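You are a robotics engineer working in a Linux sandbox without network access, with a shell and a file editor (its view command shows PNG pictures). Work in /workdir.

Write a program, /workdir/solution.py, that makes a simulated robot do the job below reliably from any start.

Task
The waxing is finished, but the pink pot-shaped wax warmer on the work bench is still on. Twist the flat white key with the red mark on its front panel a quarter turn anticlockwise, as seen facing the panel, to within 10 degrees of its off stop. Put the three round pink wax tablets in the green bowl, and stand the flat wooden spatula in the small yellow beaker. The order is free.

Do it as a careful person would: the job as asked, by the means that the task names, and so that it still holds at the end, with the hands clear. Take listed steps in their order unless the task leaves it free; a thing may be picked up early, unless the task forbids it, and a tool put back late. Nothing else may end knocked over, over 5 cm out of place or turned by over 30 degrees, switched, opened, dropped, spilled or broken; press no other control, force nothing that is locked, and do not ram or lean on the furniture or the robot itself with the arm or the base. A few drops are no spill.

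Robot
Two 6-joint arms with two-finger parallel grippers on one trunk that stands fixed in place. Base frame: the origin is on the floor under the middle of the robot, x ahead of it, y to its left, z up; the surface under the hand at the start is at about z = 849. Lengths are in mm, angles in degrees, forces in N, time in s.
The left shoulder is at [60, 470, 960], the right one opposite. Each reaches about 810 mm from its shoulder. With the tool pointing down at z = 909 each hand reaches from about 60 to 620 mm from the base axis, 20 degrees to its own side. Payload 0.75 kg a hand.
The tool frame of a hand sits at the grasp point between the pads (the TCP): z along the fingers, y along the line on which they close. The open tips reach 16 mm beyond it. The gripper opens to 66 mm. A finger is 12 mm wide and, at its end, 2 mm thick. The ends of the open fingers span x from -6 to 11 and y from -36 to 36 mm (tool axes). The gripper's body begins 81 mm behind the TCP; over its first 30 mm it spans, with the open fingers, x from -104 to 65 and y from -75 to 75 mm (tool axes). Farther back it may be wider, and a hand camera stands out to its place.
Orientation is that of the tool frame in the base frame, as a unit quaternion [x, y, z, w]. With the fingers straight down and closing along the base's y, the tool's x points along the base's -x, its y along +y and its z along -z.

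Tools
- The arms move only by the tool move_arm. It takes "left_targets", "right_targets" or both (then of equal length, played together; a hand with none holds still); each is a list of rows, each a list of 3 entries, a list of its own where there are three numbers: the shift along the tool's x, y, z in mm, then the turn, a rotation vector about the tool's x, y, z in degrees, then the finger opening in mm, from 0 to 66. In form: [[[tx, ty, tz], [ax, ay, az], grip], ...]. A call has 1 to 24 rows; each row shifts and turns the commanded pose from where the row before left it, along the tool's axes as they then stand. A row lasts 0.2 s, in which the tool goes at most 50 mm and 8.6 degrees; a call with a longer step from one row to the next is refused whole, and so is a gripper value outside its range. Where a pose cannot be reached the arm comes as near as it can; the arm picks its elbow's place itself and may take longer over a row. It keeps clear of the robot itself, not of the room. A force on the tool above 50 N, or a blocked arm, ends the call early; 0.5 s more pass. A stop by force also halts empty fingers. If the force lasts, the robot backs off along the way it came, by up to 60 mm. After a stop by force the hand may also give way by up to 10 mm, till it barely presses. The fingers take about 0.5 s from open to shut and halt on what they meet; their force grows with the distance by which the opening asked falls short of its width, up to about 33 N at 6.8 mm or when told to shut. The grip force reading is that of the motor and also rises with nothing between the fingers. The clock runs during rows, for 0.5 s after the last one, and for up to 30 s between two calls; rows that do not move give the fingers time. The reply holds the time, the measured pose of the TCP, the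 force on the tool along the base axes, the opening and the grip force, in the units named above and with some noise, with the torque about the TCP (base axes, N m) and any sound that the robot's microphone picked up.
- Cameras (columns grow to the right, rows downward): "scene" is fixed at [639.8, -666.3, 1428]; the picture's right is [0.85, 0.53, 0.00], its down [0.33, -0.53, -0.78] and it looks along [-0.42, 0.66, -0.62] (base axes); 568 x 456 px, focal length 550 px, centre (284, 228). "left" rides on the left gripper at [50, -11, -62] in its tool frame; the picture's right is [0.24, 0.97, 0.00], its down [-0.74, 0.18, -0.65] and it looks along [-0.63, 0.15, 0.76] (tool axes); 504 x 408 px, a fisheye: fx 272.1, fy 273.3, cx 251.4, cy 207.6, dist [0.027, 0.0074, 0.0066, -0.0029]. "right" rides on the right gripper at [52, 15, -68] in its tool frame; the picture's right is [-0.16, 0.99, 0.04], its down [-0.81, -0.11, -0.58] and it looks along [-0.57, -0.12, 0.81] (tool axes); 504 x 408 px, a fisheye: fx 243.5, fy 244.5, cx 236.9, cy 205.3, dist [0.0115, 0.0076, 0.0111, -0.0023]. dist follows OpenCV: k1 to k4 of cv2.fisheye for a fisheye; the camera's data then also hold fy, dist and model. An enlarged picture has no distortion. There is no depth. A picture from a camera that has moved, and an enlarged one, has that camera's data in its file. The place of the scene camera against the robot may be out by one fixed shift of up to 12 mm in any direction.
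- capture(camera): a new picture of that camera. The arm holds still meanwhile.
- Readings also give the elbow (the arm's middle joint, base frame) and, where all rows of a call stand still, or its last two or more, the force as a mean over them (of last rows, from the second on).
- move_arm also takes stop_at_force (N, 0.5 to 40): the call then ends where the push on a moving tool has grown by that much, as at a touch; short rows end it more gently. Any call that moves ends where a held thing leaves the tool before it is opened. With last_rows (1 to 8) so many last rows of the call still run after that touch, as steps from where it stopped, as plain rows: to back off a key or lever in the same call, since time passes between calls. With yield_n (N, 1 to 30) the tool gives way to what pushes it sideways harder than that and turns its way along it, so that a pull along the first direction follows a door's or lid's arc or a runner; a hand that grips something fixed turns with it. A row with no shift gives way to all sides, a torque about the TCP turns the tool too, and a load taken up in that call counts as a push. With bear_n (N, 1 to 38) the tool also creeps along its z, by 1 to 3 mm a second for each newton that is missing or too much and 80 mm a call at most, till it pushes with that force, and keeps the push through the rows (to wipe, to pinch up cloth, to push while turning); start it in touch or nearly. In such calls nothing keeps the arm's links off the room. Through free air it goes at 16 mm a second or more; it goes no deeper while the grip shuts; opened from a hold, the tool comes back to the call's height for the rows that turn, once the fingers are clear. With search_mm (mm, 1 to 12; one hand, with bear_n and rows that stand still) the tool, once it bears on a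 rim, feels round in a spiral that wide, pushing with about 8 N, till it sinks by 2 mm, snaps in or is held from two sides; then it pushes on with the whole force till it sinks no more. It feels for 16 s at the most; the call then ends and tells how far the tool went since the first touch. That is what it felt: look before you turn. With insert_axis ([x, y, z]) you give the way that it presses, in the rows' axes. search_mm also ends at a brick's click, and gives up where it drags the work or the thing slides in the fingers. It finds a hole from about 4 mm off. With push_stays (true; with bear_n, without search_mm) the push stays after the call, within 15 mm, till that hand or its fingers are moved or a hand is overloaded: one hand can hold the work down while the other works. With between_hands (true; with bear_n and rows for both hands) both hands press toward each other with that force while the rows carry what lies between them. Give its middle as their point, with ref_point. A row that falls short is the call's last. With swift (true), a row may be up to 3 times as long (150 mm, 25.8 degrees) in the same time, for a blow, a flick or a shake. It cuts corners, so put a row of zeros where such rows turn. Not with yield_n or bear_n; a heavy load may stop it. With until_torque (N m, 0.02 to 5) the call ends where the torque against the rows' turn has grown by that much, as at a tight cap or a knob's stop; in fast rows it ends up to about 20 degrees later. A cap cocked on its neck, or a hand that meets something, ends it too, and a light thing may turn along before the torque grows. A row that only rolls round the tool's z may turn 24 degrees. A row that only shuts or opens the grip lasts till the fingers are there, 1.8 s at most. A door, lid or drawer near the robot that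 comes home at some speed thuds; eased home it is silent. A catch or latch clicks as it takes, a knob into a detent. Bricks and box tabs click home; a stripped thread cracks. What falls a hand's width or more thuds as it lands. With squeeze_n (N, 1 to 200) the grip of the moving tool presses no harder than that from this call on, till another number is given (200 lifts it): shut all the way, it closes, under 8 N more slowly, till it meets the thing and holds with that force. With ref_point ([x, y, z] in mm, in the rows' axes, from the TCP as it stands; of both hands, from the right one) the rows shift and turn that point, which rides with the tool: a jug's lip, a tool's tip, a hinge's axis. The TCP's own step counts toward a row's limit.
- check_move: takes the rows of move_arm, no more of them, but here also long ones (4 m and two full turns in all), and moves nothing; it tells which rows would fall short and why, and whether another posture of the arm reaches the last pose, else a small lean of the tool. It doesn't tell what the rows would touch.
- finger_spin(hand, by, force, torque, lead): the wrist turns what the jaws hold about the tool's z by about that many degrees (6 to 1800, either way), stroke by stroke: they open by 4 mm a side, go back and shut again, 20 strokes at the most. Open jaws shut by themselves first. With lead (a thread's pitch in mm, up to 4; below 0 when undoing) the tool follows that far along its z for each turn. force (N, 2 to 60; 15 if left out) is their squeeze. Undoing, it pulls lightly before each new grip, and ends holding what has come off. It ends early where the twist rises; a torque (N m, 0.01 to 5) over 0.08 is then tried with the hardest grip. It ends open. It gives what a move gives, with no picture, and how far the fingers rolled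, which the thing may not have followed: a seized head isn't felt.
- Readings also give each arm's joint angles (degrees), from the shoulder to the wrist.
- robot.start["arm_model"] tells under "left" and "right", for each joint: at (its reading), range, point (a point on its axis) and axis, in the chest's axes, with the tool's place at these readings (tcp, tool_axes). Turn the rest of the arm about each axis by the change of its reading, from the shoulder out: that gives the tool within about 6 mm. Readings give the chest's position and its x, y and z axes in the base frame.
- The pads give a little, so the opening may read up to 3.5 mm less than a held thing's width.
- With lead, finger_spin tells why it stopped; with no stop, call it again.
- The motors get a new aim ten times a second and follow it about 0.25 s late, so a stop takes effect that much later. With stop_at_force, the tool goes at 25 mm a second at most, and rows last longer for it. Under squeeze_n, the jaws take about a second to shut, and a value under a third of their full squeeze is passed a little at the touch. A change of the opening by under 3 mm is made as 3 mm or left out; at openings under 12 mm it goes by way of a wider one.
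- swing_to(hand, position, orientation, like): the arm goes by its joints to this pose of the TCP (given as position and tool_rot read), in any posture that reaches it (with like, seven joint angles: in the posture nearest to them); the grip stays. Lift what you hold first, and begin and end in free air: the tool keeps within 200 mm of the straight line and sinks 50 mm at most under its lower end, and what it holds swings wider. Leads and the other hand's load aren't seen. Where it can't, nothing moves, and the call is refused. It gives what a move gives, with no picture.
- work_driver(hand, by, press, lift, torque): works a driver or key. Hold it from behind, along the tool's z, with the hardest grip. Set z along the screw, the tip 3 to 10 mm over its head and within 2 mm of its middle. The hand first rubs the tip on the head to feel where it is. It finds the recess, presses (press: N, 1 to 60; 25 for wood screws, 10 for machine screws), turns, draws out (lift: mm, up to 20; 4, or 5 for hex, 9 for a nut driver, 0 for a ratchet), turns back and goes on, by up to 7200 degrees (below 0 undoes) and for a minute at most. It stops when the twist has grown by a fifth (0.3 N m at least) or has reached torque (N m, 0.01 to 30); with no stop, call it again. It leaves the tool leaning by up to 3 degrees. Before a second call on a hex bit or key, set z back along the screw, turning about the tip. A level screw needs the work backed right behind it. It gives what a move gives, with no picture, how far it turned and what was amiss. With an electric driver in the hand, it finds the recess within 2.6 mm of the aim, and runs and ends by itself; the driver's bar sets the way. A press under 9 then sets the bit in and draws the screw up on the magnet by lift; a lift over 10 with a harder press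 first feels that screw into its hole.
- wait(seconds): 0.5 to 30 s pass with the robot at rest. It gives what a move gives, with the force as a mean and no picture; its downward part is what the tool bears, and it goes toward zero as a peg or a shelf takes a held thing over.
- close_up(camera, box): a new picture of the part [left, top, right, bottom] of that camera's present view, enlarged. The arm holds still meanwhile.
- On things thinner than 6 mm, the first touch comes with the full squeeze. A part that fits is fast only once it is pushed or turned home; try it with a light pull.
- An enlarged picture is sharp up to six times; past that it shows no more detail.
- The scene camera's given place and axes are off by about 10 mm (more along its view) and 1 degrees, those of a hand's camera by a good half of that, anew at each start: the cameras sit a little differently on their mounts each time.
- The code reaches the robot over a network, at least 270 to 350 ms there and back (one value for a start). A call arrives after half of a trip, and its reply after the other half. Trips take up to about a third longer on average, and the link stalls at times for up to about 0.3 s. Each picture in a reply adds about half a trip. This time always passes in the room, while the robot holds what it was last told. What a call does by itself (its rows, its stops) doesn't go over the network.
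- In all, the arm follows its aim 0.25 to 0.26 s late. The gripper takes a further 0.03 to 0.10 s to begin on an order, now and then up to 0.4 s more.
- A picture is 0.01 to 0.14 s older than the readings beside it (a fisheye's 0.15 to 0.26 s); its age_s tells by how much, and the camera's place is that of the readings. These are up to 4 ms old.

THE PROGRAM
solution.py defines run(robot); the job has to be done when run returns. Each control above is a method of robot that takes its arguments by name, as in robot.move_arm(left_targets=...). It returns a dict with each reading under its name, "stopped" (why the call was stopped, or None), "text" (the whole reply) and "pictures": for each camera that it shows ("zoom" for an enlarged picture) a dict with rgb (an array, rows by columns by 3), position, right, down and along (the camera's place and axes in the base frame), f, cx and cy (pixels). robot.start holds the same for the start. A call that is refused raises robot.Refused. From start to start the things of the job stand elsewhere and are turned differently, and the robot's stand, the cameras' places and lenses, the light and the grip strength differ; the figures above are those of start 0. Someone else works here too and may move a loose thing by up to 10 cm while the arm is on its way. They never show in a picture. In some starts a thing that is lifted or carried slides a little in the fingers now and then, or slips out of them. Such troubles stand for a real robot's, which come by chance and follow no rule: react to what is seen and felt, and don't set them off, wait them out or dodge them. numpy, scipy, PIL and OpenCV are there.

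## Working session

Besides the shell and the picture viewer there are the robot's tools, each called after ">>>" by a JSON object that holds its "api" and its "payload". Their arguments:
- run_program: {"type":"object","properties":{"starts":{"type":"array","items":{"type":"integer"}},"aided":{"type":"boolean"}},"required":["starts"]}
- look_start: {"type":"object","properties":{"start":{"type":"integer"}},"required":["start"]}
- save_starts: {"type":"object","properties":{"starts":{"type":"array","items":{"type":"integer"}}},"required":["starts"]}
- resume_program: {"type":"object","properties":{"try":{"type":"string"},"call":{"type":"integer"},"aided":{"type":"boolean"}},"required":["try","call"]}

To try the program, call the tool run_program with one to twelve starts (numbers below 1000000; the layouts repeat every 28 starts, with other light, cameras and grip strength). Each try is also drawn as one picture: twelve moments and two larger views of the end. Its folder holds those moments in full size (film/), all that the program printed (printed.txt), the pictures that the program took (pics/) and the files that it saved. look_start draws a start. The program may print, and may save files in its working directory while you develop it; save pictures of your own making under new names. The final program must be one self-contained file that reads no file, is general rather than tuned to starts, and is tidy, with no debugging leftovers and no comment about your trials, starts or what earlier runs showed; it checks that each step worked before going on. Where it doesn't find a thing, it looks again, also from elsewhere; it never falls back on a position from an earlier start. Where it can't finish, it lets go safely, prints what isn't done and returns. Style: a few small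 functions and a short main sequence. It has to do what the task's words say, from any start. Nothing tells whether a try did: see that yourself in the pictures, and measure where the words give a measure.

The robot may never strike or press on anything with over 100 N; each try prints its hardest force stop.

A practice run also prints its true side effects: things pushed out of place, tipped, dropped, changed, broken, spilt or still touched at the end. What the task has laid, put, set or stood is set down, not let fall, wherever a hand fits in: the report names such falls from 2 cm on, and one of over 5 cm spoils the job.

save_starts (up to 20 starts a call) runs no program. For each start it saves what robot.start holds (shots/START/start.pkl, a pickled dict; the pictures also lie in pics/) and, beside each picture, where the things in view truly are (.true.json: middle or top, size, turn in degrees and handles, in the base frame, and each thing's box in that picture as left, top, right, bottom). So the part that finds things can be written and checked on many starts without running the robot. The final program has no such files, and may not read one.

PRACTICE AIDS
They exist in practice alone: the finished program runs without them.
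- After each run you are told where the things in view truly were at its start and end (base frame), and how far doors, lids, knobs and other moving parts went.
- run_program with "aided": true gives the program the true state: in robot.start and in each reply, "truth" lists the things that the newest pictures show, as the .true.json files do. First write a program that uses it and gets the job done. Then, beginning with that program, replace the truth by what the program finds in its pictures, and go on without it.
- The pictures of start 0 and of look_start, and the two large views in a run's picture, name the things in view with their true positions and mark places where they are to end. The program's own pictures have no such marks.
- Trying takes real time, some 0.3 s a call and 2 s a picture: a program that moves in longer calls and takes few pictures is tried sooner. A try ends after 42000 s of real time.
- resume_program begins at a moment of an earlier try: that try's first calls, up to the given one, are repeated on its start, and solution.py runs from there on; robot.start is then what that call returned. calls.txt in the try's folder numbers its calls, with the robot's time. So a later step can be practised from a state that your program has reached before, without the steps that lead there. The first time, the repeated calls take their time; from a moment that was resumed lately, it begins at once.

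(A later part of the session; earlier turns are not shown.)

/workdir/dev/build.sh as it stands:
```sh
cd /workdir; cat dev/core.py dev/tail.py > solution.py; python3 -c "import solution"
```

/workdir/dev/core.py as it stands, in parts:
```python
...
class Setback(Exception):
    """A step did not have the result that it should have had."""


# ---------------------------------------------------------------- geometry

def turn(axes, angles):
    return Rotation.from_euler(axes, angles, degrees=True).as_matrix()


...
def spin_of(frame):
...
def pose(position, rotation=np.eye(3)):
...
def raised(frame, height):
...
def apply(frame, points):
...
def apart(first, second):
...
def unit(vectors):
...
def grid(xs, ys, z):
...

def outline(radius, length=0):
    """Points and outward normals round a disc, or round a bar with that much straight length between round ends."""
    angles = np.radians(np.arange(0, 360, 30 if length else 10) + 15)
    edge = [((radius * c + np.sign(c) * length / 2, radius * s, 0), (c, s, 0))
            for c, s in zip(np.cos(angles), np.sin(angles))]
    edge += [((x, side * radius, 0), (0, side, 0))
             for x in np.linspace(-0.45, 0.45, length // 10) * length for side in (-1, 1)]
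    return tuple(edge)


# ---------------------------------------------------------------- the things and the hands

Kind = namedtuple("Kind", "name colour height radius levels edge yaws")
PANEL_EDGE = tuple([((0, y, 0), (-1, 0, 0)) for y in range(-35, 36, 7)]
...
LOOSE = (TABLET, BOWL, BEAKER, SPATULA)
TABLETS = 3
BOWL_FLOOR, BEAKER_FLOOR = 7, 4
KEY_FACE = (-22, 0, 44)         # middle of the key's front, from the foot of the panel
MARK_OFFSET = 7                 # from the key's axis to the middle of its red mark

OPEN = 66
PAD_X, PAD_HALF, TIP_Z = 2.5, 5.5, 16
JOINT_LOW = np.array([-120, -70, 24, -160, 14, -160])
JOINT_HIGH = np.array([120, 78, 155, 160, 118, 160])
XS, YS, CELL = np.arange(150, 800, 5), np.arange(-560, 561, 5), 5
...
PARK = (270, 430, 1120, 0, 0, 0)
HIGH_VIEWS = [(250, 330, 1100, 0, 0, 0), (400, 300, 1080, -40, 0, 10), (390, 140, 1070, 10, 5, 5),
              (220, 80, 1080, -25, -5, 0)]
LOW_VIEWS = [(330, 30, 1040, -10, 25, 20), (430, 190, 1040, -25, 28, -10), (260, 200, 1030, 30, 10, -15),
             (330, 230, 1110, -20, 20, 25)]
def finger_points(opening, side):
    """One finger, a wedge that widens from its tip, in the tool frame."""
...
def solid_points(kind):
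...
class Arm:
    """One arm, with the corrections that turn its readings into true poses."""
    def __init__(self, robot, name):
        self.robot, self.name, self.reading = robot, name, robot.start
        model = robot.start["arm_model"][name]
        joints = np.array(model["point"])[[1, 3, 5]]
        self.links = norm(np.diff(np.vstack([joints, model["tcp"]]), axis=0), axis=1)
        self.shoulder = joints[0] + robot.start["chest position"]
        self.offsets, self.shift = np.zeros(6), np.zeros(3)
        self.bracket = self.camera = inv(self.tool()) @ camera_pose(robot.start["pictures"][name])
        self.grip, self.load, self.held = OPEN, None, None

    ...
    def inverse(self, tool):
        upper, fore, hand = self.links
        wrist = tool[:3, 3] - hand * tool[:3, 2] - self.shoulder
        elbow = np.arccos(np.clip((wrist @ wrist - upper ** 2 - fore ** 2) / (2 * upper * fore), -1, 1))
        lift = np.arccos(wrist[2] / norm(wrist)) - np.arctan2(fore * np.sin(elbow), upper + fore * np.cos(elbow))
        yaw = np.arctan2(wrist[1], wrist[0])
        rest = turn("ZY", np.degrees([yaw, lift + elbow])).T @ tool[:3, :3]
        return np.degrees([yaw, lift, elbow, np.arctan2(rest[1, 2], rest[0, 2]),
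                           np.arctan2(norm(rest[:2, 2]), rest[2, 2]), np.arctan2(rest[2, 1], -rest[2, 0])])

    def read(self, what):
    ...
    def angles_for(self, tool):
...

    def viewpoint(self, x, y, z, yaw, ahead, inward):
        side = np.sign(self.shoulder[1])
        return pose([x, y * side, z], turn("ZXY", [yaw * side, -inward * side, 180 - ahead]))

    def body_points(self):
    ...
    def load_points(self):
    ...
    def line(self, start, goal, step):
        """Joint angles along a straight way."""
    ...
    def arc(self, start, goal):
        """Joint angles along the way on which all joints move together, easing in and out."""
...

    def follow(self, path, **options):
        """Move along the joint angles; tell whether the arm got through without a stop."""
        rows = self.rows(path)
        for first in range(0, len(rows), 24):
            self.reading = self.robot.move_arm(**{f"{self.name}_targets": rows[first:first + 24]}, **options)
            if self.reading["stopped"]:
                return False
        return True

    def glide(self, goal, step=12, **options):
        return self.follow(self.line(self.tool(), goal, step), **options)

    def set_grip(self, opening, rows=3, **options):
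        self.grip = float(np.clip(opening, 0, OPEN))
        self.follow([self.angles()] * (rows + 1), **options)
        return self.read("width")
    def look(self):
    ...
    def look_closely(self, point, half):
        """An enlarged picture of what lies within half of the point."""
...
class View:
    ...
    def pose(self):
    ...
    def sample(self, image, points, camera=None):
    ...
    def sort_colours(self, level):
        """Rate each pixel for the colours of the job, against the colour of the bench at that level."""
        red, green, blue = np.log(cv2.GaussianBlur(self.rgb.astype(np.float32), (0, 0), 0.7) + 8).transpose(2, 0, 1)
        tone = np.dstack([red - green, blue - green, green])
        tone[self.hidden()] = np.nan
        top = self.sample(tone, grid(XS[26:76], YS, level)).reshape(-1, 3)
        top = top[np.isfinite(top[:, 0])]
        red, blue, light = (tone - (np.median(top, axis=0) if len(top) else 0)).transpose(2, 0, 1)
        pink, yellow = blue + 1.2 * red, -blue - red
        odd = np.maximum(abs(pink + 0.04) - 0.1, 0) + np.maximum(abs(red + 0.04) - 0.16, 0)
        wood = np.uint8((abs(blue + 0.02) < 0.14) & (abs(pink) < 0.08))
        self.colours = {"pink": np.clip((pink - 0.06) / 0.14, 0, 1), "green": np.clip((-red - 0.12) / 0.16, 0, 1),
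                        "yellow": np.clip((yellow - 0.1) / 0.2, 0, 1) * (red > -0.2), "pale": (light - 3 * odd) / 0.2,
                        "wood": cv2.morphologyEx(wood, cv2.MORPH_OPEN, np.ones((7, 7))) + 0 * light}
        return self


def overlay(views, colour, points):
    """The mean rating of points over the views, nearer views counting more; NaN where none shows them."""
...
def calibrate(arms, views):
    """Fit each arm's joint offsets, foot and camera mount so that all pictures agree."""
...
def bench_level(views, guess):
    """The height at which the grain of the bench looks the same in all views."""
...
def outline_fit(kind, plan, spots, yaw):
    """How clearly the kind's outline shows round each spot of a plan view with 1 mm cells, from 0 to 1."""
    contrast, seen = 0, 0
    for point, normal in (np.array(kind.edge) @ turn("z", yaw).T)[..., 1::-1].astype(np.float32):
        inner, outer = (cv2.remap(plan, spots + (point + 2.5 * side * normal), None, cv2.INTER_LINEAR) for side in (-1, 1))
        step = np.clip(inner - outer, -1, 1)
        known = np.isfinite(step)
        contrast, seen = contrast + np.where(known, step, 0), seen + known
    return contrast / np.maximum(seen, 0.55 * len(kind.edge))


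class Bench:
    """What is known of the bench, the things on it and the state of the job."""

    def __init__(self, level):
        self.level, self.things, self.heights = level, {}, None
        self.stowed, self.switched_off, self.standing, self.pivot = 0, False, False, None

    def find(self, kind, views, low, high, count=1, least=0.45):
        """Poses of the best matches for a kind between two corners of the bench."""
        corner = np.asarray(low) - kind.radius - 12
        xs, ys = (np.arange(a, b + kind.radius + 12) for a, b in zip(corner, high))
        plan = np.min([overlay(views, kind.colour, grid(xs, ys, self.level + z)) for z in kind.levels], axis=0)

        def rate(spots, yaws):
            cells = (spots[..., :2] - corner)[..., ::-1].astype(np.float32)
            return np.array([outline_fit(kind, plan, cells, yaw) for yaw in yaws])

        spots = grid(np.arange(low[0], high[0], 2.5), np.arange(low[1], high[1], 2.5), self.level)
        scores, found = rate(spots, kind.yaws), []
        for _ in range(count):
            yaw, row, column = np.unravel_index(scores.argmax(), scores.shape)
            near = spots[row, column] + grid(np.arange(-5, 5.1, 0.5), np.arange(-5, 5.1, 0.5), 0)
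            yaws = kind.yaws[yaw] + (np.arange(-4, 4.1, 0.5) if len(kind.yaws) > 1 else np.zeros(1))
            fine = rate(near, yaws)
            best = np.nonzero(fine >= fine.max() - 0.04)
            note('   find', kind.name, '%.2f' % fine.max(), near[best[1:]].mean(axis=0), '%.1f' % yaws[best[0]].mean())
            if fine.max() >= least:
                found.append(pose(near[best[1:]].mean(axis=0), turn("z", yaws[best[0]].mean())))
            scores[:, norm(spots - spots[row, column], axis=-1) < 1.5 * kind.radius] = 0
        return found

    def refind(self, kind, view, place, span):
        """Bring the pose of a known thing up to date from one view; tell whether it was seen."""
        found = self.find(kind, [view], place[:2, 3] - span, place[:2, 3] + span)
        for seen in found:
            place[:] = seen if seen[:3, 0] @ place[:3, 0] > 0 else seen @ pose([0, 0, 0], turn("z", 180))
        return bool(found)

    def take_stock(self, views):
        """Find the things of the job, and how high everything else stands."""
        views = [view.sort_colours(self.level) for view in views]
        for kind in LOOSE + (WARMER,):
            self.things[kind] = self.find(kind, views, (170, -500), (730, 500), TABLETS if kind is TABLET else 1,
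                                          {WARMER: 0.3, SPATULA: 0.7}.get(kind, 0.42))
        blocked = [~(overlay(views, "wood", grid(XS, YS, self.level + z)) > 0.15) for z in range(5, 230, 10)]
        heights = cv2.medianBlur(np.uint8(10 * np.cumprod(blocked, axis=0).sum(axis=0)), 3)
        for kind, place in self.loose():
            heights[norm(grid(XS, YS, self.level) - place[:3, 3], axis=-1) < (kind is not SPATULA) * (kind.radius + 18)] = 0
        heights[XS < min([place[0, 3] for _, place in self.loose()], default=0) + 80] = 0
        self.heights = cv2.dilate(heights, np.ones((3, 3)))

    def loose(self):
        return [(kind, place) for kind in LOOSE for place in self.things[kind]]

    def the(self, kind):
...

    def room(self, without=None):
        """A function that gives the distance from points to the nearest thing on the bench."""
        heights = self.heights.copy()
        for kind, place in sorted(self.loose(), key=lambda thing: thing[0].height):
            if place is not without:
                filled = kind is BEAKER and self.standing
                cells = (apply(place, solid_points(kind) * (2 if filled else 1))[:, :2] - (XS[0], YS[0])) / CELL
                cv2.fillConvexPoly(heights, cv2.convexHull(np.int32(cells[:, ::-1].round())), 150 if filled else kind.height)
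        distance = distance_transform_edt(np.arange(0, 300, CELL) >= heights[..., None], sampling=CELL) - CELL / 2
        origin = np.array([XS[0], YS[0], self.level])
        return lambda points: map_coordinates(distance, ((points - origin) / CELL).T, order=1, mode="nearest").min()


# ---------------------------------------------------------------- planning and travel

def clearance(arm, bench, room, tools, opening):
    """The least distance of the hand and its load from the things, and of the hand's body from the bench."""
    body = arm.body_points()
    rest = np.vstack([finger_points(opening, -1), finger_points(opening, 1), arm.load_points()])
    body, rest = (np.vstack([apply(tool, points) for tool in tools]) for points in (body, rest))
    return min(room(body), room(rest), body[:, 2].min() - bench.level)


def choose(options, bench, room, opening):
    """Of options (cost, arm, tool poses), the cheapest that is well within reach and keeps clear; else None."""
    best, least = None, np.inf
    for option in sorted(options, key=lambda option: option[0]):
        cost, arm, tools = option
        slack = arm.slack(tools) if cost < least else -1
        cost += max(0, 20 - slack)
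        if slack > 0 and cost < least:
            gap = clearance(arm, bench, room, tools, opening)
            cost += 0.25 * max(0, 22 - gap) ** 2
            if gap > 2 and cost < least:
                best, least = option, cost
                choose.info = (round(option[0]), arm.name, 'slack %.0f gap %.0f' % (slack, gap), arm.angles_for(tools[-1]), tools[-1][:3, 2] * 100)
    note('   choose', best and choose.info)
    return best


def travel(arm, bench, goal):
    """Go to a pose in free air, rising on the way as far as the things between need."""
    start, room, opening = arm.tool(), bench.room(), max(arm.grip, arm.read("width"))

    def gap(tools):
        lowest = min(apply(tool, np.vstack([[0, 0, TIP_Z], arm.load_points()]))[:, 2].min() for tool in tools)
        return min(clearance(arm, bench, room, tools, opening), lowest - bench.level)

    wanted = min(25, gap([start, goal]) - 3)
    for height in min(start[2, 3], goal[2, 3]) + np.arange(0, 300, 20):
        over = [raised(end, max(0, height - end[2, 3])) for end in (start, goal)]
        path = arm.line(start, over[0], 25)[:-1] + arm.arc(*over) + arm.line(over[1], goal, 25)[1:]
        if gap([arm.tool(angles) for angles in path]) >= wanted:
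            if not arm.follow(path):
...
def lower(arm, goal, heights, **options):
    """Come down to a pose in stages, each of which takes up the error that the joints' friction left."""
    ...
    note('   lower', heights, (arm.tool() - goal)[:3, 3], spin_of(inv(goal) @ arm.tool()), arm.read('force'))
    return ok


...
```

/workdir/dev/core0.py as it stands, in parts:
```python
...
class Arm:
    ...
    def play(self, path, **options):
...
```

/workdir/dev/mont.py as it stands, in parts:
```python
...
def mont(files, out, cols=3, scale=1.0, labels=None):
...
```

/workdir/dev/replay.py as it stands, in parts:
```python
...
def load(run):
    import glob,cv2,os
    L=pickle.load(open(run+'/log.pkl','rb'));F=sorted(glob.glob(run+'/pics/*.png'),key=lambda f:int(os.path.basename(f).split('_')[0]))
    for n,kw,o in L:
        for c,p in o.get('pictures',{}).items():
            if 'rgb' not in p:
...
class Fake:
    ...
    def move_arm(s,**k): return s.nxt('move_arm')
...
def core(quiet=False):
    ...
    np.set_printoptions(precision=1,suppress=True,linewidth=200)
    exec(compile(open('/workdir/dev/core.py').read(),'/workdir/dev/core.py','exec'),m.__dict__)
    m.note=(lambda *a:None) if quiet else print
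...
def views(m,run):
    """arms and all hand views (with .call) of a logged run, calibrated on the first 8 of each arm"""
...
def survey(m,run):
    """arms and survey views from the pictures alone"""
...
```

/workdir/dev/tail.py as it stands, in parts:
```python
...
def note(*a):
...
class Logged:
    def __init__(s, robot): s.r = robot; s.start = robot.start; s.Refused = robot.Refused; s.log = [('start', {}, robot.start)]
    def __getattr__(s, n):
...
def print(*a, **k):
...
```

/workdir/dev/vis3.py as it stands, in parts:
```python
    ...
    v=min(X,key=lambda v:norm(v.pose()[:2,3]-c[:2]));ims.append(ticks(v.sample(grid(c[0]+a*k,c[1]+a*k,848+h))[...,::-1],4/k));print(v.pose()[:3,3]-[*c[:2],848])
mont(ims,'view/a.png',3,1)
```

```bash
cd /workdir && cp dev/core.py dev/core_v1.py && python3 - <<'E'
s=open('dev/core.py').read()
def rep(a,b,n=1):
    global s
    assert s.count(a)>=1,a
    s=s.replace(a,b) if n==0 else s.replace(a,b,n)
def between(a,b,new):
    global s
    i=s.index(a);j=s.index(b,i) if b else len(s)
    s=s[:i]+new+s[j:]
between('def outline(','# ---------------------------------------------------------------- the things','''def outline(radius, length=0):
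    """Points and outward normals round a disc, or round a bar with that much straight length between round ends."""
    angles = np.radians(np.arange(0, 360, 30 if length else 10) + 15)
    edge = [((radius * c + np.sign(c) * length / 2, radius * s, 0), (c, s, 0))
            for c, s in zip(np.cos(angles), np.sin(angles))]
    edge += [((x, side * radius, 0), (0, side, 0))
             for x in np.linspace(-0.45, 0.45, length // 10) * length for side in (-1, 1)]
    return tuple(edge)


''')
between('Kind = namedtuple','LOOSE = ','''# A kind is known by its edge: at these levels its colour shows a margin inside the edge, but not a margin outside.
Kind = namedtuple("Kind", "name colour height width radius levels edge margin yaws")
PANEL_EDGE = tuple([((0, y, 0), (-1, 0, 0)) for y in range(-35, 36, 7)]
                   + [((x, 43 * side, 0), (0, side, 0)) for x in (8, 12, 16) for side in (-1, 1)])
TABLET = Kind("wax tablet", "pink", 13, 39, 20, (3, 12), outline(19.3), 4, (0,))
BOWL = Kind("bowl", "green", 56, 115, 58, (55,), outline(57), 4, (0,))
BEAKER = Kind("beaker", "yellow", 85, 70, 35, (85,), outline(34.5), 4, (0,))
SPATULA = Kind("spatula", "pale", 3, 18, 75, (2,), outline(9, 132), 2.5, tuple(range(0, 180, 3)))
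WARMER = Kind("wax warmer", "rose", 80, 88, 50, (8, 68), PANEL_EDGE, 4, tuple(range(-24, 25, 3)))
''')
rep('JOINT_LOW = np.array([-120, -70, 24, -160, 14, -160])\nJOINT_HIGH = np.array([120, 78, 155, 160, 118, 160])','JOINT_LOW = np.array([-120, -70, 16, -165, 12, -165])\nJOINT_HIGH = np.array([120, 79, 155, 165, 118, 165])')
rep("(2 * upper * fore), -1, 1))","(2 * upper * fore), -1, 0.995))")
between('    def follow(self, path','    def glide','''    def follow(self, path, **options):
        """Move along the joint angles. Tell whether the arm got through; a stop that was not asked for is a setback."""
        rows = self.rows(path)
        for first in range(0, len(rows), 24):
            self.reading = self.robot.move_arm(**{f"{self.name}_targets": rows[first:first + 24]}, **options)
            if self.load and self.read("width") < 1:
                kind, self.load = self.load, None
                raise Setback(f"the {kind.name} has slipped out of the {self.name} hand")
            if self.reading["stopped"] and "stop_at_force" in options:
                return False
            if self.reading["stopped"]:
                raise Setback(f"the {self.name} arm was stopped: {self.reading['stopped']}")
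        return True

''')
rep('''                        "wood": cv2''','''                        "rose": np.clip(np.minimum((red + 0.07) / 0.08, (pink - 0.1) / 0.14), 0, 1) * (blue < 0.55),
                        "wood": cv2''')
rep("(point + 2.5 * side * normal)","(point + kind.margin * side * normal)")
rep("grid(np.arange(-5, 5.1, 0.5), np.arange(-5, 5.1, 0.5), 0)","grid(np.arange(-8, 8.1, 0.5), np.arange(-8, 8.1, 0.5), 0)")
rep("count=1, least=0.45","count=1, least=0.7")
rep("self.stowed, self.switched_off, self.standing, self.pivot = 0, False, False, None","self.stowed, self.standing = 0, False")
between('    def take_stock','    def loose','''    def take_stock(self, views):
        """Find the things of the job anew."""
        for kind in LOOSE + (WARMER,):
            self.things[kind] = self.find(kind, views, (170, -500), (730, 500), TABLETS if kind is TABLET else 1, 0.5)

    def map_heights(self, views):
        """Work out how high the other things stand: no view shows bare bench through them."""
        blocked = [~(overlay(views, "wood", grid(XS, YS, self.level + z)) > 0.2) for z in range(5, 230, 10)]
        heights = cv2.medianBlur(np.uint8(10 * np.cumprod(blocked, axis=0).sum(axis=0)), 3)
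        for kind, place in self.loose():
            heights[footprint(apply(place, solid_points(kind)), 20)] = 0
        bare = cv2.morphologyEx(np.uint8(heights == 0), cv2.MORPH_OPEN, np.ones((15, 9)), borderValue=0)
        self.heights = cv2.dilate(heights * (bare.cumsum(axis=0) > 0), np.ones((3, 3)))

''')
between('    def room(self','        distance = distance','''    def room(self, without=None):
        """A function that gives the distance from points to the nearest thing on the bench."""
        heights = self.heights
        for kind, place in self.loose():
            if place is not without:
                top, margin = (150, 35) if kind is BEAKER and self.standing else (kind.height, 0)
                heights = np.maximum(heights, top * footprint(apply(place, solid_points(kind)), margin))
''')
rep('class Bench:','''def footprint(points, margin):
    """The cells of the height map that lie within a margin of the points' hull."""
    outside = np.ones((len(XS), len(YS)), np.uint8)
    cv2.fillConvexPoly(outside, cv2.convexHull(np.int32(((points[:, 1::-1] - (YS[0], XS[0])) / CELL).round())), 0)
    return distance_transform_edt(outside) * CELL <= margin


class Bench:''')
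rep("wood = np.uint8((abs(blue + 0.02) < 0.14) & (abs(pink) < 0.08))","wood = np.uint8((abs(blue + 0.02) < 0.14) & (abs(pink) < 0.08) & (light < 0.38))")
open('dev/core.py','w').write(s)
E
cat > dev/t1.py <<'E'
import sys,time,os;sys.path.insert(0,'dev')
from replay import *
from mont import *
m=core(True);ims=[];N=[]
m.note=lambda *a:N.append('%s %s %s'%(a[1][-6:],a[2],a[3][:2].round())+(a[4] if 'warm' in a[1] else ''))
for run in sys.argv[1:]:
    arms,S=(views(m,run) if os.path.exists(run+'/log.pkl') else survey(m,run))[:2]
    b=m.Bench(m.bench_level(S,849));m.TABLETS=4;[v.sort_colours(b.level) for v in S];b.take_stock(S);b.map_heights(S)
    print(run,*N);N.clear()
    H=S[:4]+S[8:12];b.take_stock(H);b.find(m.SPATULA,H,(170,-500),(730,500),2);b.find(m.WARMER,H,(170,-500),(730,500),2);print('  high',*[n.split(' [')[0] for n in N]);N.clear()
    ims.append(cv2.resize(cv2.applyColorMap(b.heights,cv2.COLORMAP_TURBO),None,fx=2.2,fy=2.2,interpolation=0))
mont(ims,'view/a.png',3,.9)
E
python3 dev/t1.py runs/007_start{0,1,2,3} runs/004_start7
```

```text
runs/007_start0 tablet 0.93 [379. -62.] tablet 0.90 [361.  24.] tablet 0.88 [470.  91.] tablet 0.42 [ 517. -404.] bowl 0.80 [357. 218.] beaker 0.75 [ 365. -366.] patula 1.00 [ 336. -284.] warmer 0.74 [568. -29.]2.3
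  high tablet 0.94 tablet 0.88 tablet 0.87 tablet 0.52 bowl 0.86 beaker 0.82 patula 1.00 warmer 0.67 patula 1.00 patula 0.81 warmer 0.67 warmer 0.24
runs/007_start1 tablet 0.89 [406.  89.] tablet 0.86 [493. 112.] tablet 0.77 [506.  12.] tablet 0.44 [550. 474.] bowl 0.82 [397. 302.] beaker 0.66 [ 471. -300.] patula 1.00 [385. -13.] warmer 0.71 [625.  55.]3.3
  high tablet 0.90 tablet 0.85 tablet 0.78 tablet 0.46 bowl 0.85 beaker 0.74 patula 1.00 warmer 0.65 patula 1.00 patula 0.83 warmer 0.65 warmer 0.69
runs/007_start2 tablet 0.89 [540. 183.] tablet 0.90 [399.  27.] tablet 0.82 [312. 150.] tablet 0.39 [ 588. -207.] bowl 0.79 [345. 318.] beaker 0.76 [ 400. -245.] patula 1.00 [522. -46.] warmer 0.67 [633.  65.]3.6
  high tablet 0.91 tablet 0.90 tablet 0.77 tablet 0.41 bowl 0.83 beaker 0.77 patula 1.00 warmer 0.63 patula 1.00 patula 0.90 warmer 0.63 warmer 0.42
runs/007_start3 tablet 0.87 [522.  78.] tablet 0.87 [463.  22.] tablet 0.84 [300.  68.] tablet 0.36 [622. -63.] bowl 0.80 [398. 303.] beaker 0.71 [ 280. -224.] patula 1.00 [ 400. -124.] warmer 0.72 [601. -37.]-2.7
  high tablet 0.91 tablet 0.87 tablet 0.82 tablet 0.41 bowl 0.83 beaker 0.58 patula 1.00 warmer 0.65 patula 1.00 patula 0.84 warmer 0.65 warmer 0.23
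runs/004_start7 tablet 0.86 [331. 111.] tablet 0.83 [414. -10.] tablet 0.81 [302.  -3.] tablet 0.34 [604. -40.] bowl 0.90 [318. 222.] beaker 0.68 [ 451. -127.] patula 1.00 [ 342. -273.] warmer 0.66 [584. -14.]-2.3
  high tablet 0.75 tablet 0.74 tablet 0.54 tablet 0.38 bowl 0.93 beaker 0.72 patula 1.00 warmer 0.65 patula 1.00 patula 0.81 warmer 0.65 warmer 0.25
```

View /workdir/view/a.png

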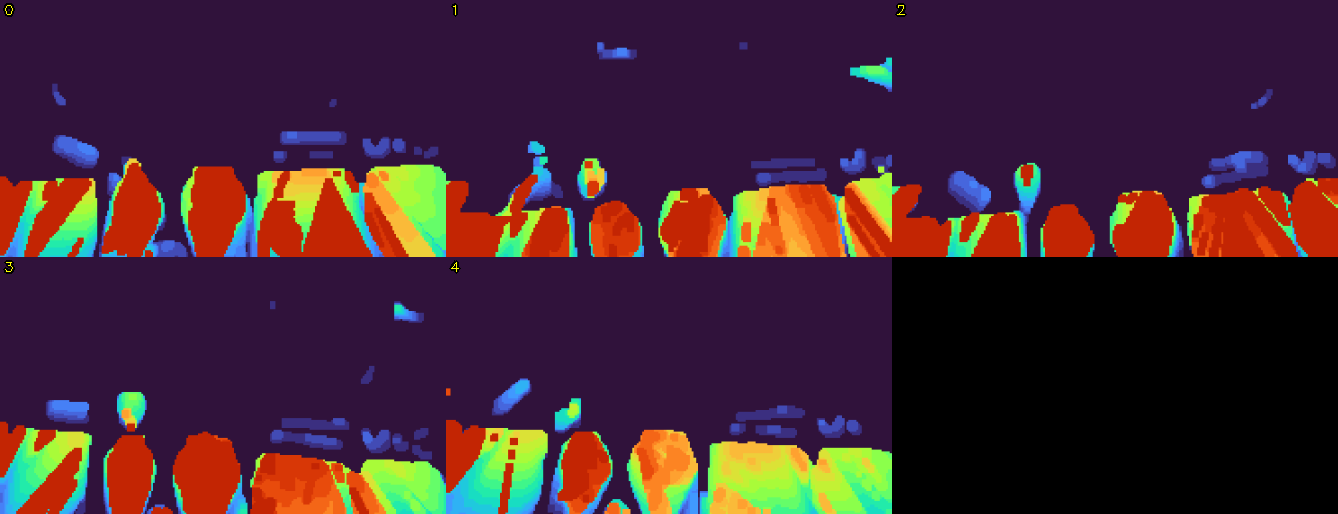

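```bash
cd /workdir && cat > dev/t5.py <<'E'
import sys,time,os;sys.path.insert(0,'dev')
from replay import *
from mont import *
m=core();ims=[]
for run in sys.argv[1:]:
    arms,S=(views(m,run) if os.path.exists(run+'/log.pkl') else survey(m,run))[:2]
    b=m.Bench(m.bench_level(S,849));[v.sort_colours(b.level) for v in S]
    H=S[:4]+S[8:12];b.find(m.WARMER,H,(170,-500),(730,500),2);b.find(m.SPATULA,H,(170,-500),(730,500),3)
    G=lambda z:m.grid(np.arange(200,780,2.),np.arange(-560,560,2.),b.level+z)
    ims.append(cv2.applyColorMap(np.uint8(255*np.nan_to_num(np.min([m.overlay(H,'rose',G(z)) for z in(8,68)],axis=0))),cv2.COLORMAP_TURBO))
    ims.append(cv2.applyColorMap(np.uint8(np.clip(128+32*np.nan_to_num(m.overlay(H,'pale',G(2))),0,255)),cv2.COLORMAP_TURBO))
mont(ims,'view/a.png',2,1)
E
python3 dev/t5.py runs/007_start{1,2}
```

```text
   find wax warmer 0.65 [625.6  56.4 848.8] 3.1
   find wax warmer 0.69 [ 684.9 -506.1  848.8] 4.7
   find spatula 1.00 [384.3 -12.9 848.8] 74.0
   find spatula 0.83 [577.1 295.2 848.8] 93.9
   find spatula 0.81 [586.7 469.6 848.8] 90.8
   find wax warmer 0.63 [633.1  68.4 854.9] 3.0
   find wax warmer 0.42 [ 698.9 -497.8  854.9] 5.0
   find spatula 1.00 [521.9 -45.9 854.9] 166.1
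   find spatula 0.90 [277.2 368.  854.9] 94.7
   find spatula 0.88 [591.2 395.3 854.9] 91.9
```

View /workdir/view/a.png

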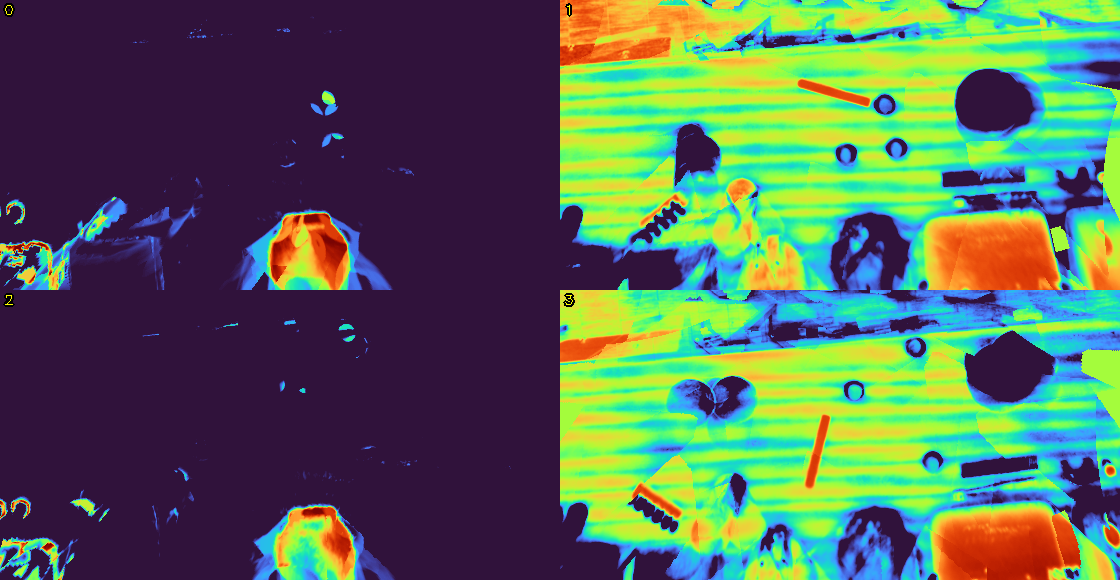

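```bash
cd /workdir && cat > dev/ed.py <<'E'
s=open('/workdir/dev/core.py').read()
def rep(a,b,n=1):
    global s
    assert s.count(a)>=1,a
    s=s.replace(a,b) if n==0 else s.replace(a,b,n)
def between(a,b,new):
    global s
    i=s.index(a);j=s.index(b,i) if b else len(s)
    s=s[:i]+new+s[j:]
def save(): open('/workdir/dev/core.py','w').write(s)
E
cat > /tmp/e.py <<'E'
import sys;sys.path.insert(0,'/workdir/dev')
from ed import *
rep('"pale": (light - 3 * odd) / 0.2,','\n                        "pale": np.maximum((light - 3 * odd) / 0.2, -0.3),')
rep('(red > -0.2), \n','(red > -0.2),\n')
between('    def refind(','    def map_heights','''    def refind(self, kind, view, place, span):
        """Bring the pose of a known thing up to date from one view; tell whether it was seen."""
        found = self.find(kind, [view], place[:2, 3] - span, place[:2, 3] + span)
        for seen in found:
            place[:] = seen if seen[:3, 0] @ place[:3, 0] > 0 else seen @ pose([0, 0, 0], turn("z", 180))
        return bool(found)

    def take_stock(self, views):
        """Find the things of the job anew; tablets count only outside the bowl."""
        self.things[WARMER] = self.find(WARMER, views, (350, -380), (730, 380), least=0.4)
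        for kind in LOOSE:
            self.things[kind] = self.find(kind, views, (170, -520), (730, 520), TABLETS if kind is TABLET else 1, 0.45)
        self.things[TABLET] = [tablet for tablet in self.things[TABLET]
                               if all(apart(tablet, bowl) > 45 for bowl in self.things[BOWL])][:TABLETS - self.stowed]
        if self.standing:
            self.things[SPATULA] = []

''')
between('# ---------------------------------------------------------------- planning and travel',None,'''# ---------------------------------------------------------------- planning and travel

def clearance(arm, bench, room, tools, opening):
    """The least distance of the hand and its load from the things, and of the hand's body from the bench."""
    body = arm.body_points()
    rest = np.vstack([finger_points(opening, -1), finger_points(opening, 1), arm.load_points()])
    body, rest = (np.vstack([apply(tool, points) for tool in tools]) for points in (body, rest))
    return min(room(body), room(rest), body[:, 2].min() - bench.level)


def headroom(arm, bench, tool):
    """How high the fingertips and the load are above the bench."""
    return apply(tool, np.vstack([[0, 0, TIP_Z], arm.load_points()]))[:, 2].min() - bench.level


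def choose(options, bench, opening, target=None):
    """Of options (cost, arm, tool poses), the arm and poses of the cheapest that is in reach and keeps clear."""
    best, least, room = None, np.inf, bench.room(target)
    for cost, arm, tools in sorted(options, key=lambda option: option[0]):
        slack = arm.slack(tools) if cost < least else -1
        cost += max(0, 20 - slack)
        if slack > 0 and cost < least:
            gap = clearance(arm, bench, room, tools, opening)
            cost += 0.25 * max(0, 22 - gap) ** 2
            if gap > 1 and cost < least:
                best, least = (arm, tools), cost
                choose.info = (round(cost), arm.name, 'slack %.0f gap %.0f' % (slack, gap), arm.angles_for(tools[-1]), tools[-1][:3, 2] * 100)  # DEV
    note('   choose', *(choose.info if best else 'X'))
    if best is None:
        raise OutOfReach("there is no way to get the hand there")
    return best


def travel(arm, bench, goal):
    """Go to a pose in free air, rising on the way as far as the things between need."""
    start, room, opening = arm.tool(), bench.room(), max(arm.grip, arm.read("width"))
    for height in np.arange(min(start[2, 3], goal[2, 3]), bench.level + 380, 15):
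        over = [raised(end, max(0, height - end[2, 3])) for end in (start, goal)]
        across = arm.arc(*over)
        tools = [arm.tool(angles) for angles in across]
        if min(clearance(arm, bench, room, tools, opening), *[headroom(arm, bench, tool) for tool in tools]) > 25:
            return arm.follow(arm.line(start, over[0], 20)[:-1] + across + arm.line(over[1], goal, 20)[1:])
    raise Setback(f"the {arm.name} arm has no clear way")


def lower(arm, goal, heights, **options):
    """Come down to a pose in stages, each of which takes up the error that the joints' friction left."""
    ok = all(arm.glide(raised(goal, height), step=3 + abs(height) / 3, **options) for height in heights)
    note('   lower', heights, (arm.tool() - goal)[:3, 3], spin_of(inv(goal) @ arm.tool()), arm.read('force'))
    return ok


def park(arms, bench, but=None):
    for arm in arms:
        if arm is not but and norm((arm.tool() - arm.viewpoint(*PARK))[:3, 3]) > 50:
            travel(arm, bench, arm.viewpoint(*PARK))


# ---------------------------------------------------------------- looking

def first_look(arms):
    """Look over the bench from many poses, calibrate the arms by those pictures and take stock."""
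    views = []
    for arm in arms:
        arm.follow(arm.arc(arm.tool(), arm.viewpoint(*PARK)))
    for arm in arms:
        for viewpoint in HIGH_VIEWS + LOW_VIEWS:
            arm.follow(arm.arc(arm.tool(), arm.viewpoint(*viewpoint)))
            views.append(arm.look())
        arm.follow(arm.arc(arm.tool(), arm.viewpoint(*PARK)))
    calibrate(arms, views)
    bench = Bench(bench_level(views, 849))
    note('level', bench.level, *[np.r_[arm.offsets, arm.shift, (inv(arm.bracket) @ arm.camera)[:3, 3]] for arm in arms])
    bench.take_stock([view.sort_colours(bench.level) for view in views])
    bench.map_heights(views)
    return bench


def look_round(arms, bench):
    views = []
    for arm in sorted(arms, key=lambda arm: -apart(arm.tool(), arm.viewpoint(*PARK))):
        for viewpoint in HIGH_VIEWS[::-1]:
            travel(arm, bench, arm.viewpoint(*viewpoint))
            views.append(arm.look().sort_colours(bench.level))
        park([arm], bench)
    bench.take_stock(views)


def facing(tool, point, seen_at):
    """The pose, turned like the tool, that has the point at seen_at in its own frame."""
    return pose(point, tool[:3, :3]) @ pose(-np.asarray(seen_at))


def check_place(arm, bench, kind, place, span):
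    """See where a thing stands now, and where the bowl and the beaker do if they are near."""
    view = arm.look().sort_colours(bench.level)
    for other, spot in bench.loose():
        if other in (BOWL, BEAKER) and other is not kind and apart(spot, place) < 280:
            bench.refind(other, view, spot, 110)
    if not bench.refind(kind, view, place, span):
        raise Setback(f"the {kind.name} is not where it was seen")
    return view


def filling(bench, kind, view):
    """The area in a container that is not of the container's colour, in square mm."""
    span = np.arange(-kind.radius, kind.radius + 1.0)
    cells = grid(span, span, kind.height)
    colour = view.sample(view.colours[kind.colour], apply(bench.the(kind), cells))
    area = np.sum((colour < 0.4) & (norm(cells[..., :2], axis=-1) < kind.radius - 6))
    note('   filling', kind.name, area, np.sum(np.isnan(colour) & (norm(cells[..., :2], axis=-1) < kind.radius - 6)))
    return area


# ---------------------------------------------------------------- picking up and setting down

def grasps(arm, kind, place):
    """Ways to take a thing, as options whose poses are the one to look from and the one to grip at."""
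    if kind is TABLET:
        holds = [(lean + abs(yaw) / 8, pose([0, 0, 7], turn("ZY", [arm.bearing(place) + yaw, 180 - lean])) @ pose([0, 0, 4]))
                 for yaw in range(-135, 136, 15) for lean in (0, 8, 16, 24)]
    else:
        holds = [(abs(lean - 12), pose(turn("z", end) @ [55, 0, PAD_HALF * np.sin(np.radians(lean))], turn("ZY", [end, 180 + lean])))
                 for end in (0, 180) for lean in (0, 6, 12, 20, 28, 36)]
        holds += [(cost + 15, hold @ pose([0, 0, 0], turn("z", 180))) for cost, hold in holds]
    tools = [(cost, place @ hold @ pose([-PAD_X, 0, -TIP_Z])) for cost, hold in holds]
    return [(cost, arm, [facing(tool, place[:3, 3], (-15, 0, 70 + kind.radius)), tool]) for cost, tool in tools]


def feel_bench(arm):
    """Go down in small steps until the fingertips rest on the bench."""
    free = arm.read("force")[2]
    for _ in range(7):
        arm.glide(raised(arm.tool(), -2), 2)
        note('   touch', arm.tool()[:3, 3], arm.read('force'))
        if arm.read("force")[2] > free + 7:
            return


def pick_up(arm, bench, kind, place):
    """Take a thing off the bench, looking at it from above and once more from close by."""
    opening = kind.width + 15
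    arm.grip = OPEN
    travel(arm, bench, choose(grasps(arm, kind, place), bench, opening, place)[1][0])
    check_place(arm, bench, kind, place, 30)
    hold = inv(place) @ choose(grasps(arm, kind, place), bench, opening, place)[1][1]
    travel(arm, bench, raised(place @ hold, 55))
    lower(arm, place @ hold, [35])
    check_place(arm, bench, kind, place, 6)
    choose([(0, arm, [place @ hold])], bench, opening, place)
    arm.grip = opening
    lower(arm, place @ hold, [20, 10, 4, 1 if kind is SPATULA else 0])
    if kind is SPATULA:
        feel_bench(arm)
    width = arm.set_grip(0, rows=4)
    note('   width', width)
    if not -9 < width - kind.width < 4:
        arm.set_grip(opening)
        raise Setback(f"the fingers have missed the {kind.name}")
    arm.load, arm.held, arm.origin = kind, inv(hold), place
    bench.things[kind] = [other for other in bench.things[kind] if other is not place]
    arm.glide(raised(arm.tool(), 40))


def let_go(arm):
    arm.load = None
    arm.set_grip(arm.read("width") + 4, rows=2)
    arm.set_grip(arm.grip + 6, rows=2)


def set_aside(arm, bench, toward, cost):
    """Lay the load on a free spot of the bench, between where it came from and another pose."""
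    way = toward[:3, 3] - arm.origin[:3, 3]
    spots = [pose(part * way) @ arm.origin for part in np.linspace(0, 0.9, 19)]
    options = [(cost(spot), arm, [raised(spot @ inv(arm.held), 1)]) for spot in spots]
    goal, = choose(options, bench, arm.read("width") + 10)[1]
    travel(arm, bench, raised(goal, 45))
    lower(arm, goal, [25, 12])
    lower(arm, goal, [5, 0], stop_at_force=10)
    bench.things[arm.load].insert(0, raised(goal @ arm.held, -1))
    let_go(arm)
    arm.glide(raised(goal, 45))


def fetch(arms, bench, kind, container):
    """Get a thing into the hand on the container's side; the other hand first brings it nearer if need be."""
    arm, helper = sorted(arms, key=lambda arm: norm(arm.shoulder - bench.the(container)[:3, 3]))
    if arm.load is None:
        try:
            choose(grasps(arm, kind, bench.the(kind)), bench, kind.width + 15, bench.the(kind))
        except OutOfReach:
            park([arm], bench)
            pick_up(helper, bench, kind, bench.the(kind))
            set_aside(helper, bench, bench.the(container), lambda spot: max(norm(spot[:3, 3] - arm.shoulder), 560) / 2)
        park([helper], bench)
        pick_up(arm, bench, kind, bench.the(kind))
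    return arm


def bring_over(arm, bench, kind, options):
    """Carry the load to a container and see where that stands now; give the view and the poses for putting it in."""
    place = bench.the(kind)
    for _ in range(4):
        tools = choose(options(arm, bench, place), bench, arm.read("width") + 10, place)[1]
        travel(arm, bench, tools[0])
        before = place.copy()
        view = check_place(arm, bench, kind, place, 110)
        if apart(before, place) < 15:
            return view, [place @ inv(before) @ tool for tool in tools]
    raise Setback(f"the {kind.name} does not stay in one place")


def crowding(arm, tool, kind, place):
    """By how much the hand's body comes nearer to a container than it should."""
    rim = apply(place, solid_points(kind))
    return max(0, 18 - norm(apply(tool, arm.body_points())[:, None] - rim, axis=-1).min())


# ---------------------------------------------------------------- the tablets

def bowl_options(arm, bench, bowl):
    """Ways to lay the held tablet in the bowl: the first on its floor, the others side by side on that one."""
    offset, height = (0, 21, -21)[bench.stowed], BOWL_FLOOR + TABLET.height * (1.5 if bench.stowed else 0.5)
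    level_lean, middle = np.degrees(np.arcsin(-arm.held[0, 2])), apply(arm.held, [0, 0, TABLET.height / 2])
    options = []
    for yaw, tilt in product(range(-120, 121, 15), (0, 8, -8, 16, -16)):
        heading = arm.bearing(bowl) + yaw
        spot = apply(bowl, turn("z", heading) @ [offset, 0, height + 3 + abs(tilt) / 3])
        goal = pose(spot, turn("ZY", [heading, 180 - level_lean - tilt])) @ pose(-middle)
        above = facing(pose(spot, turn("ZY", [heading, 180])), apply(bowl, [0, 0, BOWL.height]), (5, 0, 110))
        options.append((abs(yaw) / 4 + abs(tilt) + 4 * crowding(arm, goal, BOWL, bowl), arm, [above, goal]))
    return options


def stow_tablets(arms, bench):
    """put the wax tablets in the bowl"""
    while bench.stowed < TABLETS:
        arm = fetch(arms, bench, TABLET, BOWL)
        view, (above, goal) = bring_over(arm, bench, BOWL, bowl_options)
        filling(bench, BOWL, view)
        lower(arm, goal, [65, 35, 18])
        lower(arm, goal, [8, 0], stop_at_force=10)
        arm.look()
        let_go(arm)
        bench.stowed += 1
        arm.glide(raised(goal, 70))
        arm.glide(above)
        filling(bench, BOWL, check_place(arm, bench, BOWL, bench.the(BOWL), 25))


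# ---------------------------------------------------------------- the spatula

def beaker_options(arm, bench, beaker):
    """Ways to stand the held spatula in the beaker, leaning away from the hand: look, start and end of the way in."""
    held = arm.held if arm.held[:3, 0] @ arm.held[:3, 3] < 0 else arm.held @ pose([0, 0, 0], turn("z", 180))
    options = []
    for yaw, lean in product(range(-150, 151, 15), (17, 24)):
        foot = [22 - 78 * np.tan(np.radians(lean)), 0, BEAKER_FLOOR + 3]
        frame = beaker @ pose([0, 0, 0], turn("z", arm.bearing(beaker) + yaw))
        goal = frame @ pose(foot, turn("y", lean - 90)) @ pose([SPATULA.radius, 0, -1.5]) @ inv(held)
        over = pose(frame[:3, :3] @ [-foot[0], 0, BEAKER.height + 18]) @ goal
        above = facing(frame @ inv(held), apply(beaker, [0, 0, BEAKER.height]), (10, 60, 140))
        options.append((abs(yaw) / 10 + lean + 3 * crowding(arm, goal, BEAKER, beaker), arm, [above, over, goal]))
    return options


def stand_spatula(arms, bench):
    """stand the spatula in the beaker"""
    arm = fetch(arms, bench, SPATULA, BEAKER)
    view, (above, over, goal) = bring_over(arm, bench, BEAKER, beaker_options)
    filling(bench, BEAKER, view)
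    travel(arm, bench, raised(over, 15))
    arm.look()
    lower(arm, over, [0, -12, -45])
    lower(arm, goal, [25, 10, 3, 0])
    arm.look()
    let_go(arm)
    arm.set_grip(45)
    bench.standing = True
    arm.glide(raised(arm.tool() @ pose([0, 0, -70]), 15))
    arm.grip = OPEN
    travel(arm, bench, above)
    filling(bench, BEAKER, check_place(arm, bench, BEAKER, bench.the(BEAKER), 25))


# ---------------------------------------------------------------- the key

def mark_rays(view, near):
    """Directions in which a close view shows the red mark: a small red patch with white all round it."""
    scale = view.focal[0] / norm(near - view.pose()[:3, 3])
    tone = np.log(cv2.GaussianBlur(view.rgb.astype(np.float32), (0, 0), 0.25 * scale) + 8)
    red = tone[..., 0] - tone[..., 1]
    stands_out = cv2.morphologyEx(red, cv2.MORPH_TOPHAT, np.ones((int(5 * scale),) * 2))
    stands_out *= cv2.morphologyEx(tone[..., 1], cv2.MORPH_BLACKHAT, np.ones((int(5 * scale),) * 2)) > 0.2
    peak = cv2.GaussianBlur(stands_out, (0, 0), scale).argmax()
    _, patches = cv2.connectedComponents(np.uint8(stands_out >= 0.45 * stands_out.flat[peak]))
    pixels = np.argwhere(patches == patches.flat[peak])[:, ::-1]
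    note('   mark', '%.2f %.1f' % (stands_out.flat[peak], len(pixels) / scale ** 2))
    if stands_out.flat[peak] < 0.4 or not 8 < len(pixels) / scale ** 2 < 70:
        raise Setback("the red mark on the key is not in sight")
    return view.rays(pixels) @ view.pose()[:3, :3].T


def key_grip(face, slope, swing, angle):
    """The tool's pose on the key when its mark points that far clockwise from off."""
    along = turn("ZY", [swing, slope])[:, 0]
    across = unit(np.cross(turn("x", angle)[:, 1], along))
    return face @ pose([6, 0, 0], np.column_stack([np.cross(across, along), across, along])) @ pose([0, 0, 3.5 - TIP_Z])


def key_options(arms, face, angle):
    """Ways to twist the key: two poses to look from, then poses along the twist, which allows for the pads' play."""
    options = []
    for arm, slope, swing in product(arms, (25, 30, 35, 40), range(-30, 31, 6)):
        looks = [facing(key_grip(face, slope, swing, 90), face[:3, 3], at) for at in ((25, -22, 70), (-10, 15, 55))]
        twist = [key_grip(face, slope, swing, part) for part in np.linspace(angle, -KEY_PLAY, 5)]
        options.append((2 * slope + abs(swing), arm, looks + twist))
    return options


def read_key(arm, bench, face, looks):
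    """From two close views: the pose of the key's face and how far the mark points clockwise from off."""
    eyes, sights = [], []
    for tool in looks:
        arm.glide(tool)
        view = arm.look_closely(face[:3, 3], 38)
        rays = mark_rays(view, face[:3, 3])
        eyes.append(view.pose()[:3, 3])
        sights.append(np.eye(3) - np.outer(*[unit(rays.mean(axis=0))] * 2))
    mark = np.linalg.solve(sum(sights), sum(sight @ eye for sight, eye in zip(sights, eyes)))
    if norm(sights[0] @ (mark - eyes[0])) > 2 or norm(mark - face[:3, 3]) > 35:
        raise Setback("the two views of the key do not agree")
    axis = face[:3, 0]
    patch = apply(inv(face), eyes[-1] + rays * ((mark - eyes[-1]) @ axis / (rays @ axis))[:, None])
    _, left, up = np.linalg.svd(patch - patch.mean(axis=0), full_matrices=False)[2][0]
    angle = (np.degrees(np.arctan2(up, left)) + 25) % 180 - 25
    middle = mark - MARK_OFFSET * face[:3, :3] @ turn("x", angle)[:, 1]
    note('   key', middle, 'miss %.1f' % norm(sights[0] @ (mark - eyes[0])), 'angle %.1f' % angle, 'from guess', middle - face[:3, 3])
    return pose(middle, face[:3, :3]), angle


def twist_key(arm, tools, squeeze):
    """Take the key lightly, so that the warmer stays put, roll the wrist and draw back."""
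    arm.grip = 24
    try:
        for back in (35, 22, 12, 5, 0):
            arm.glide(tools[0] @ pose([0, 0, -back]), 3 + back / 4)
        note('   near', (inv(tools[0]) @ arm.tool())[:3, 3], spin_of(inv(tools[0]) @ arm.tool()), arm.read('force'))
        if arm.set_grip(0, rows=4, squeeze_n=squeeze) < 3:
            raise Setback("the fingers have missed the key")
        note('   width', arm.read('width'), arm.read('gripper_force'))
        arm.glide(arm.tool() @ inv(tools[0]) @ tools[-1], 5)
        note('   roll', (inv(tools[-1]) @ arm.tool())[:3, 3], spin_of(inv(tools[-1]) @ arm.tool()), arm.read('force'), '%.2f' % (arm.read('ft_torque') @ arm.tool()[:3, 2]), arm.read('width'))
    finally:
        arm.set_grip(max(22, arm.read("width") + 6), squeeze_n=200)
        arm.glide(arm.tool() @ pose([0, 0, -45]), 8)


def switch_off(arms, bench):
    """switch the wax warmer off"""
    face = bench.the(WARMER) @ pose(KEY_FACE)
    bench.heights[footprint(face[None, :3, 3], 35)] = 0
    arm, tools = choose(key_options(arms, face, 90), bench, 22)
    park(arms, bench, but=arm)
    arm.grip = OPEN
    travel(arm, bench, raised(tools[0], 20))
    for squeeze in (8, 12, 20, None):
        arm.grip = OPEN
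        face, angle = read_key(arm, bench, face, tools[:2])
        if angle < 6:
            return
        if squeeze:
            twist_key(arm, choose(key_options([arm], face, angle), bench, 22)[1][2:], squeeze)
    raise Setback(f"the key is still {angle:.0f} degrees from off")


# ---------------------------------------------------------------- the job

def draw_back(arms, bench):
    """Lift the hands straight up, clear of the things."""
    for arm in arms:
        rise = BEAKER.height + 20 - headroom(arm, bench, arm.tool())
        if rise > 0:
            arm.glide(raised(arm.tool(), rise))


def empty_hands(arms, bench):
    for arm in arms:
        if arm.load:
            set_aside(arm, bench, bench.the(WARMER), lambda spot: apart(spot, arm.origin) / 10)


def attempt(steps, arms, bench):
    """Take the steps in turn; tell whether all of them worked."""
    try:
        for step in steps:
            note(step.__name__)
            step(arms, bench)
        return True
    except (Setback, arms[0].robot.Refused) as trouble:
        print(f"Setback: {trouble}")
        return False


def main(robot):
    arms = [Arm(robot, "left"), Arm(robot, "right")]
    robot.arms = arms  # DEV
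    bench = first_look(arms)
    for job in (stow_tablets, switch_off, stand_spatula):
        tries = [[job]] + [[draw_back, look_round, job]] * RETRIES
        if not any(attempt(steps, arms, bench) for steps in tries):
            print(f"Not done: {job.__doc__}.")
            attempt([draw_back, empty_hands], arms, bench)
    attempt([park], arms, bench)
''')
rep('''    """A step did not have the result that it should have had."""
''','''    """A step did not have the result that it should have had."""


class OutOfReach(Setback):
    """No pose for a step is both within reach and clear of the things."""
''')
rep('''    def viewpoint(self''','''    def bearing(self, place):
        return np.degrees(np.arctan2(*(place[:2, 3] - self.shoulder[:2])[::-1]))

    def viewpoint(self''')
rep("self.grip, self.load, self.held = OPEN, None, None","self.grip, self.load, self.held, self.origin = OPEN, None, None, None")
rep("MARK_OFFSET = 7 ","KEY_PLAY = 13                   # the wrist rolls this much farther than the key turns\nRETRIES = 4\nMARK_OFFSET = 7 ")
save()
E
python3 /tmp/e.py && python3 - <<'E'
t=open('/workdir/dev/tail.py').read()
t=t.replace("            return o\n","""            for th in o.get('truth') or [] if n != 'move_arm' else []:
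                if 'centre' not in th: continue
                key = (th['name'], tuple(th['centre']), th.get('yaw'), th.get('tilt'), th.get('now'))
                old = [k for k in s.seen if k[0] == key[0]]
                if not any(np.abs(np.subtract(k[1], key[1])).max() < 3 and abs((k[2] or 0) - (key[2] or 0)) < 3 and k[4] == key[4] for k in old):
                    s.seen.append(key)
                    if len(s.log) > 54 and (old or len(s.log) < 0):
                        held = [('inhand', apply(inv(a.tool()), th['centre']) - apply(a.held, [0, 0, a.load.height / 2]), 'tilt %.0f' % np.degrees(np.arccos((a.tool() @ a.held)[2, 2]))) for a in s.arms if a.load and a.load.name in th['name']]
                        note('  TRUE', *key, *(held[0] if held else ()))
            return o
""").replace("s.log = [(","s.seen = []; s.log = [(")
open('/workdir/dev/tail.py','w').write(t)
E
bash dev/build.sh
```

```text
(no output)
```

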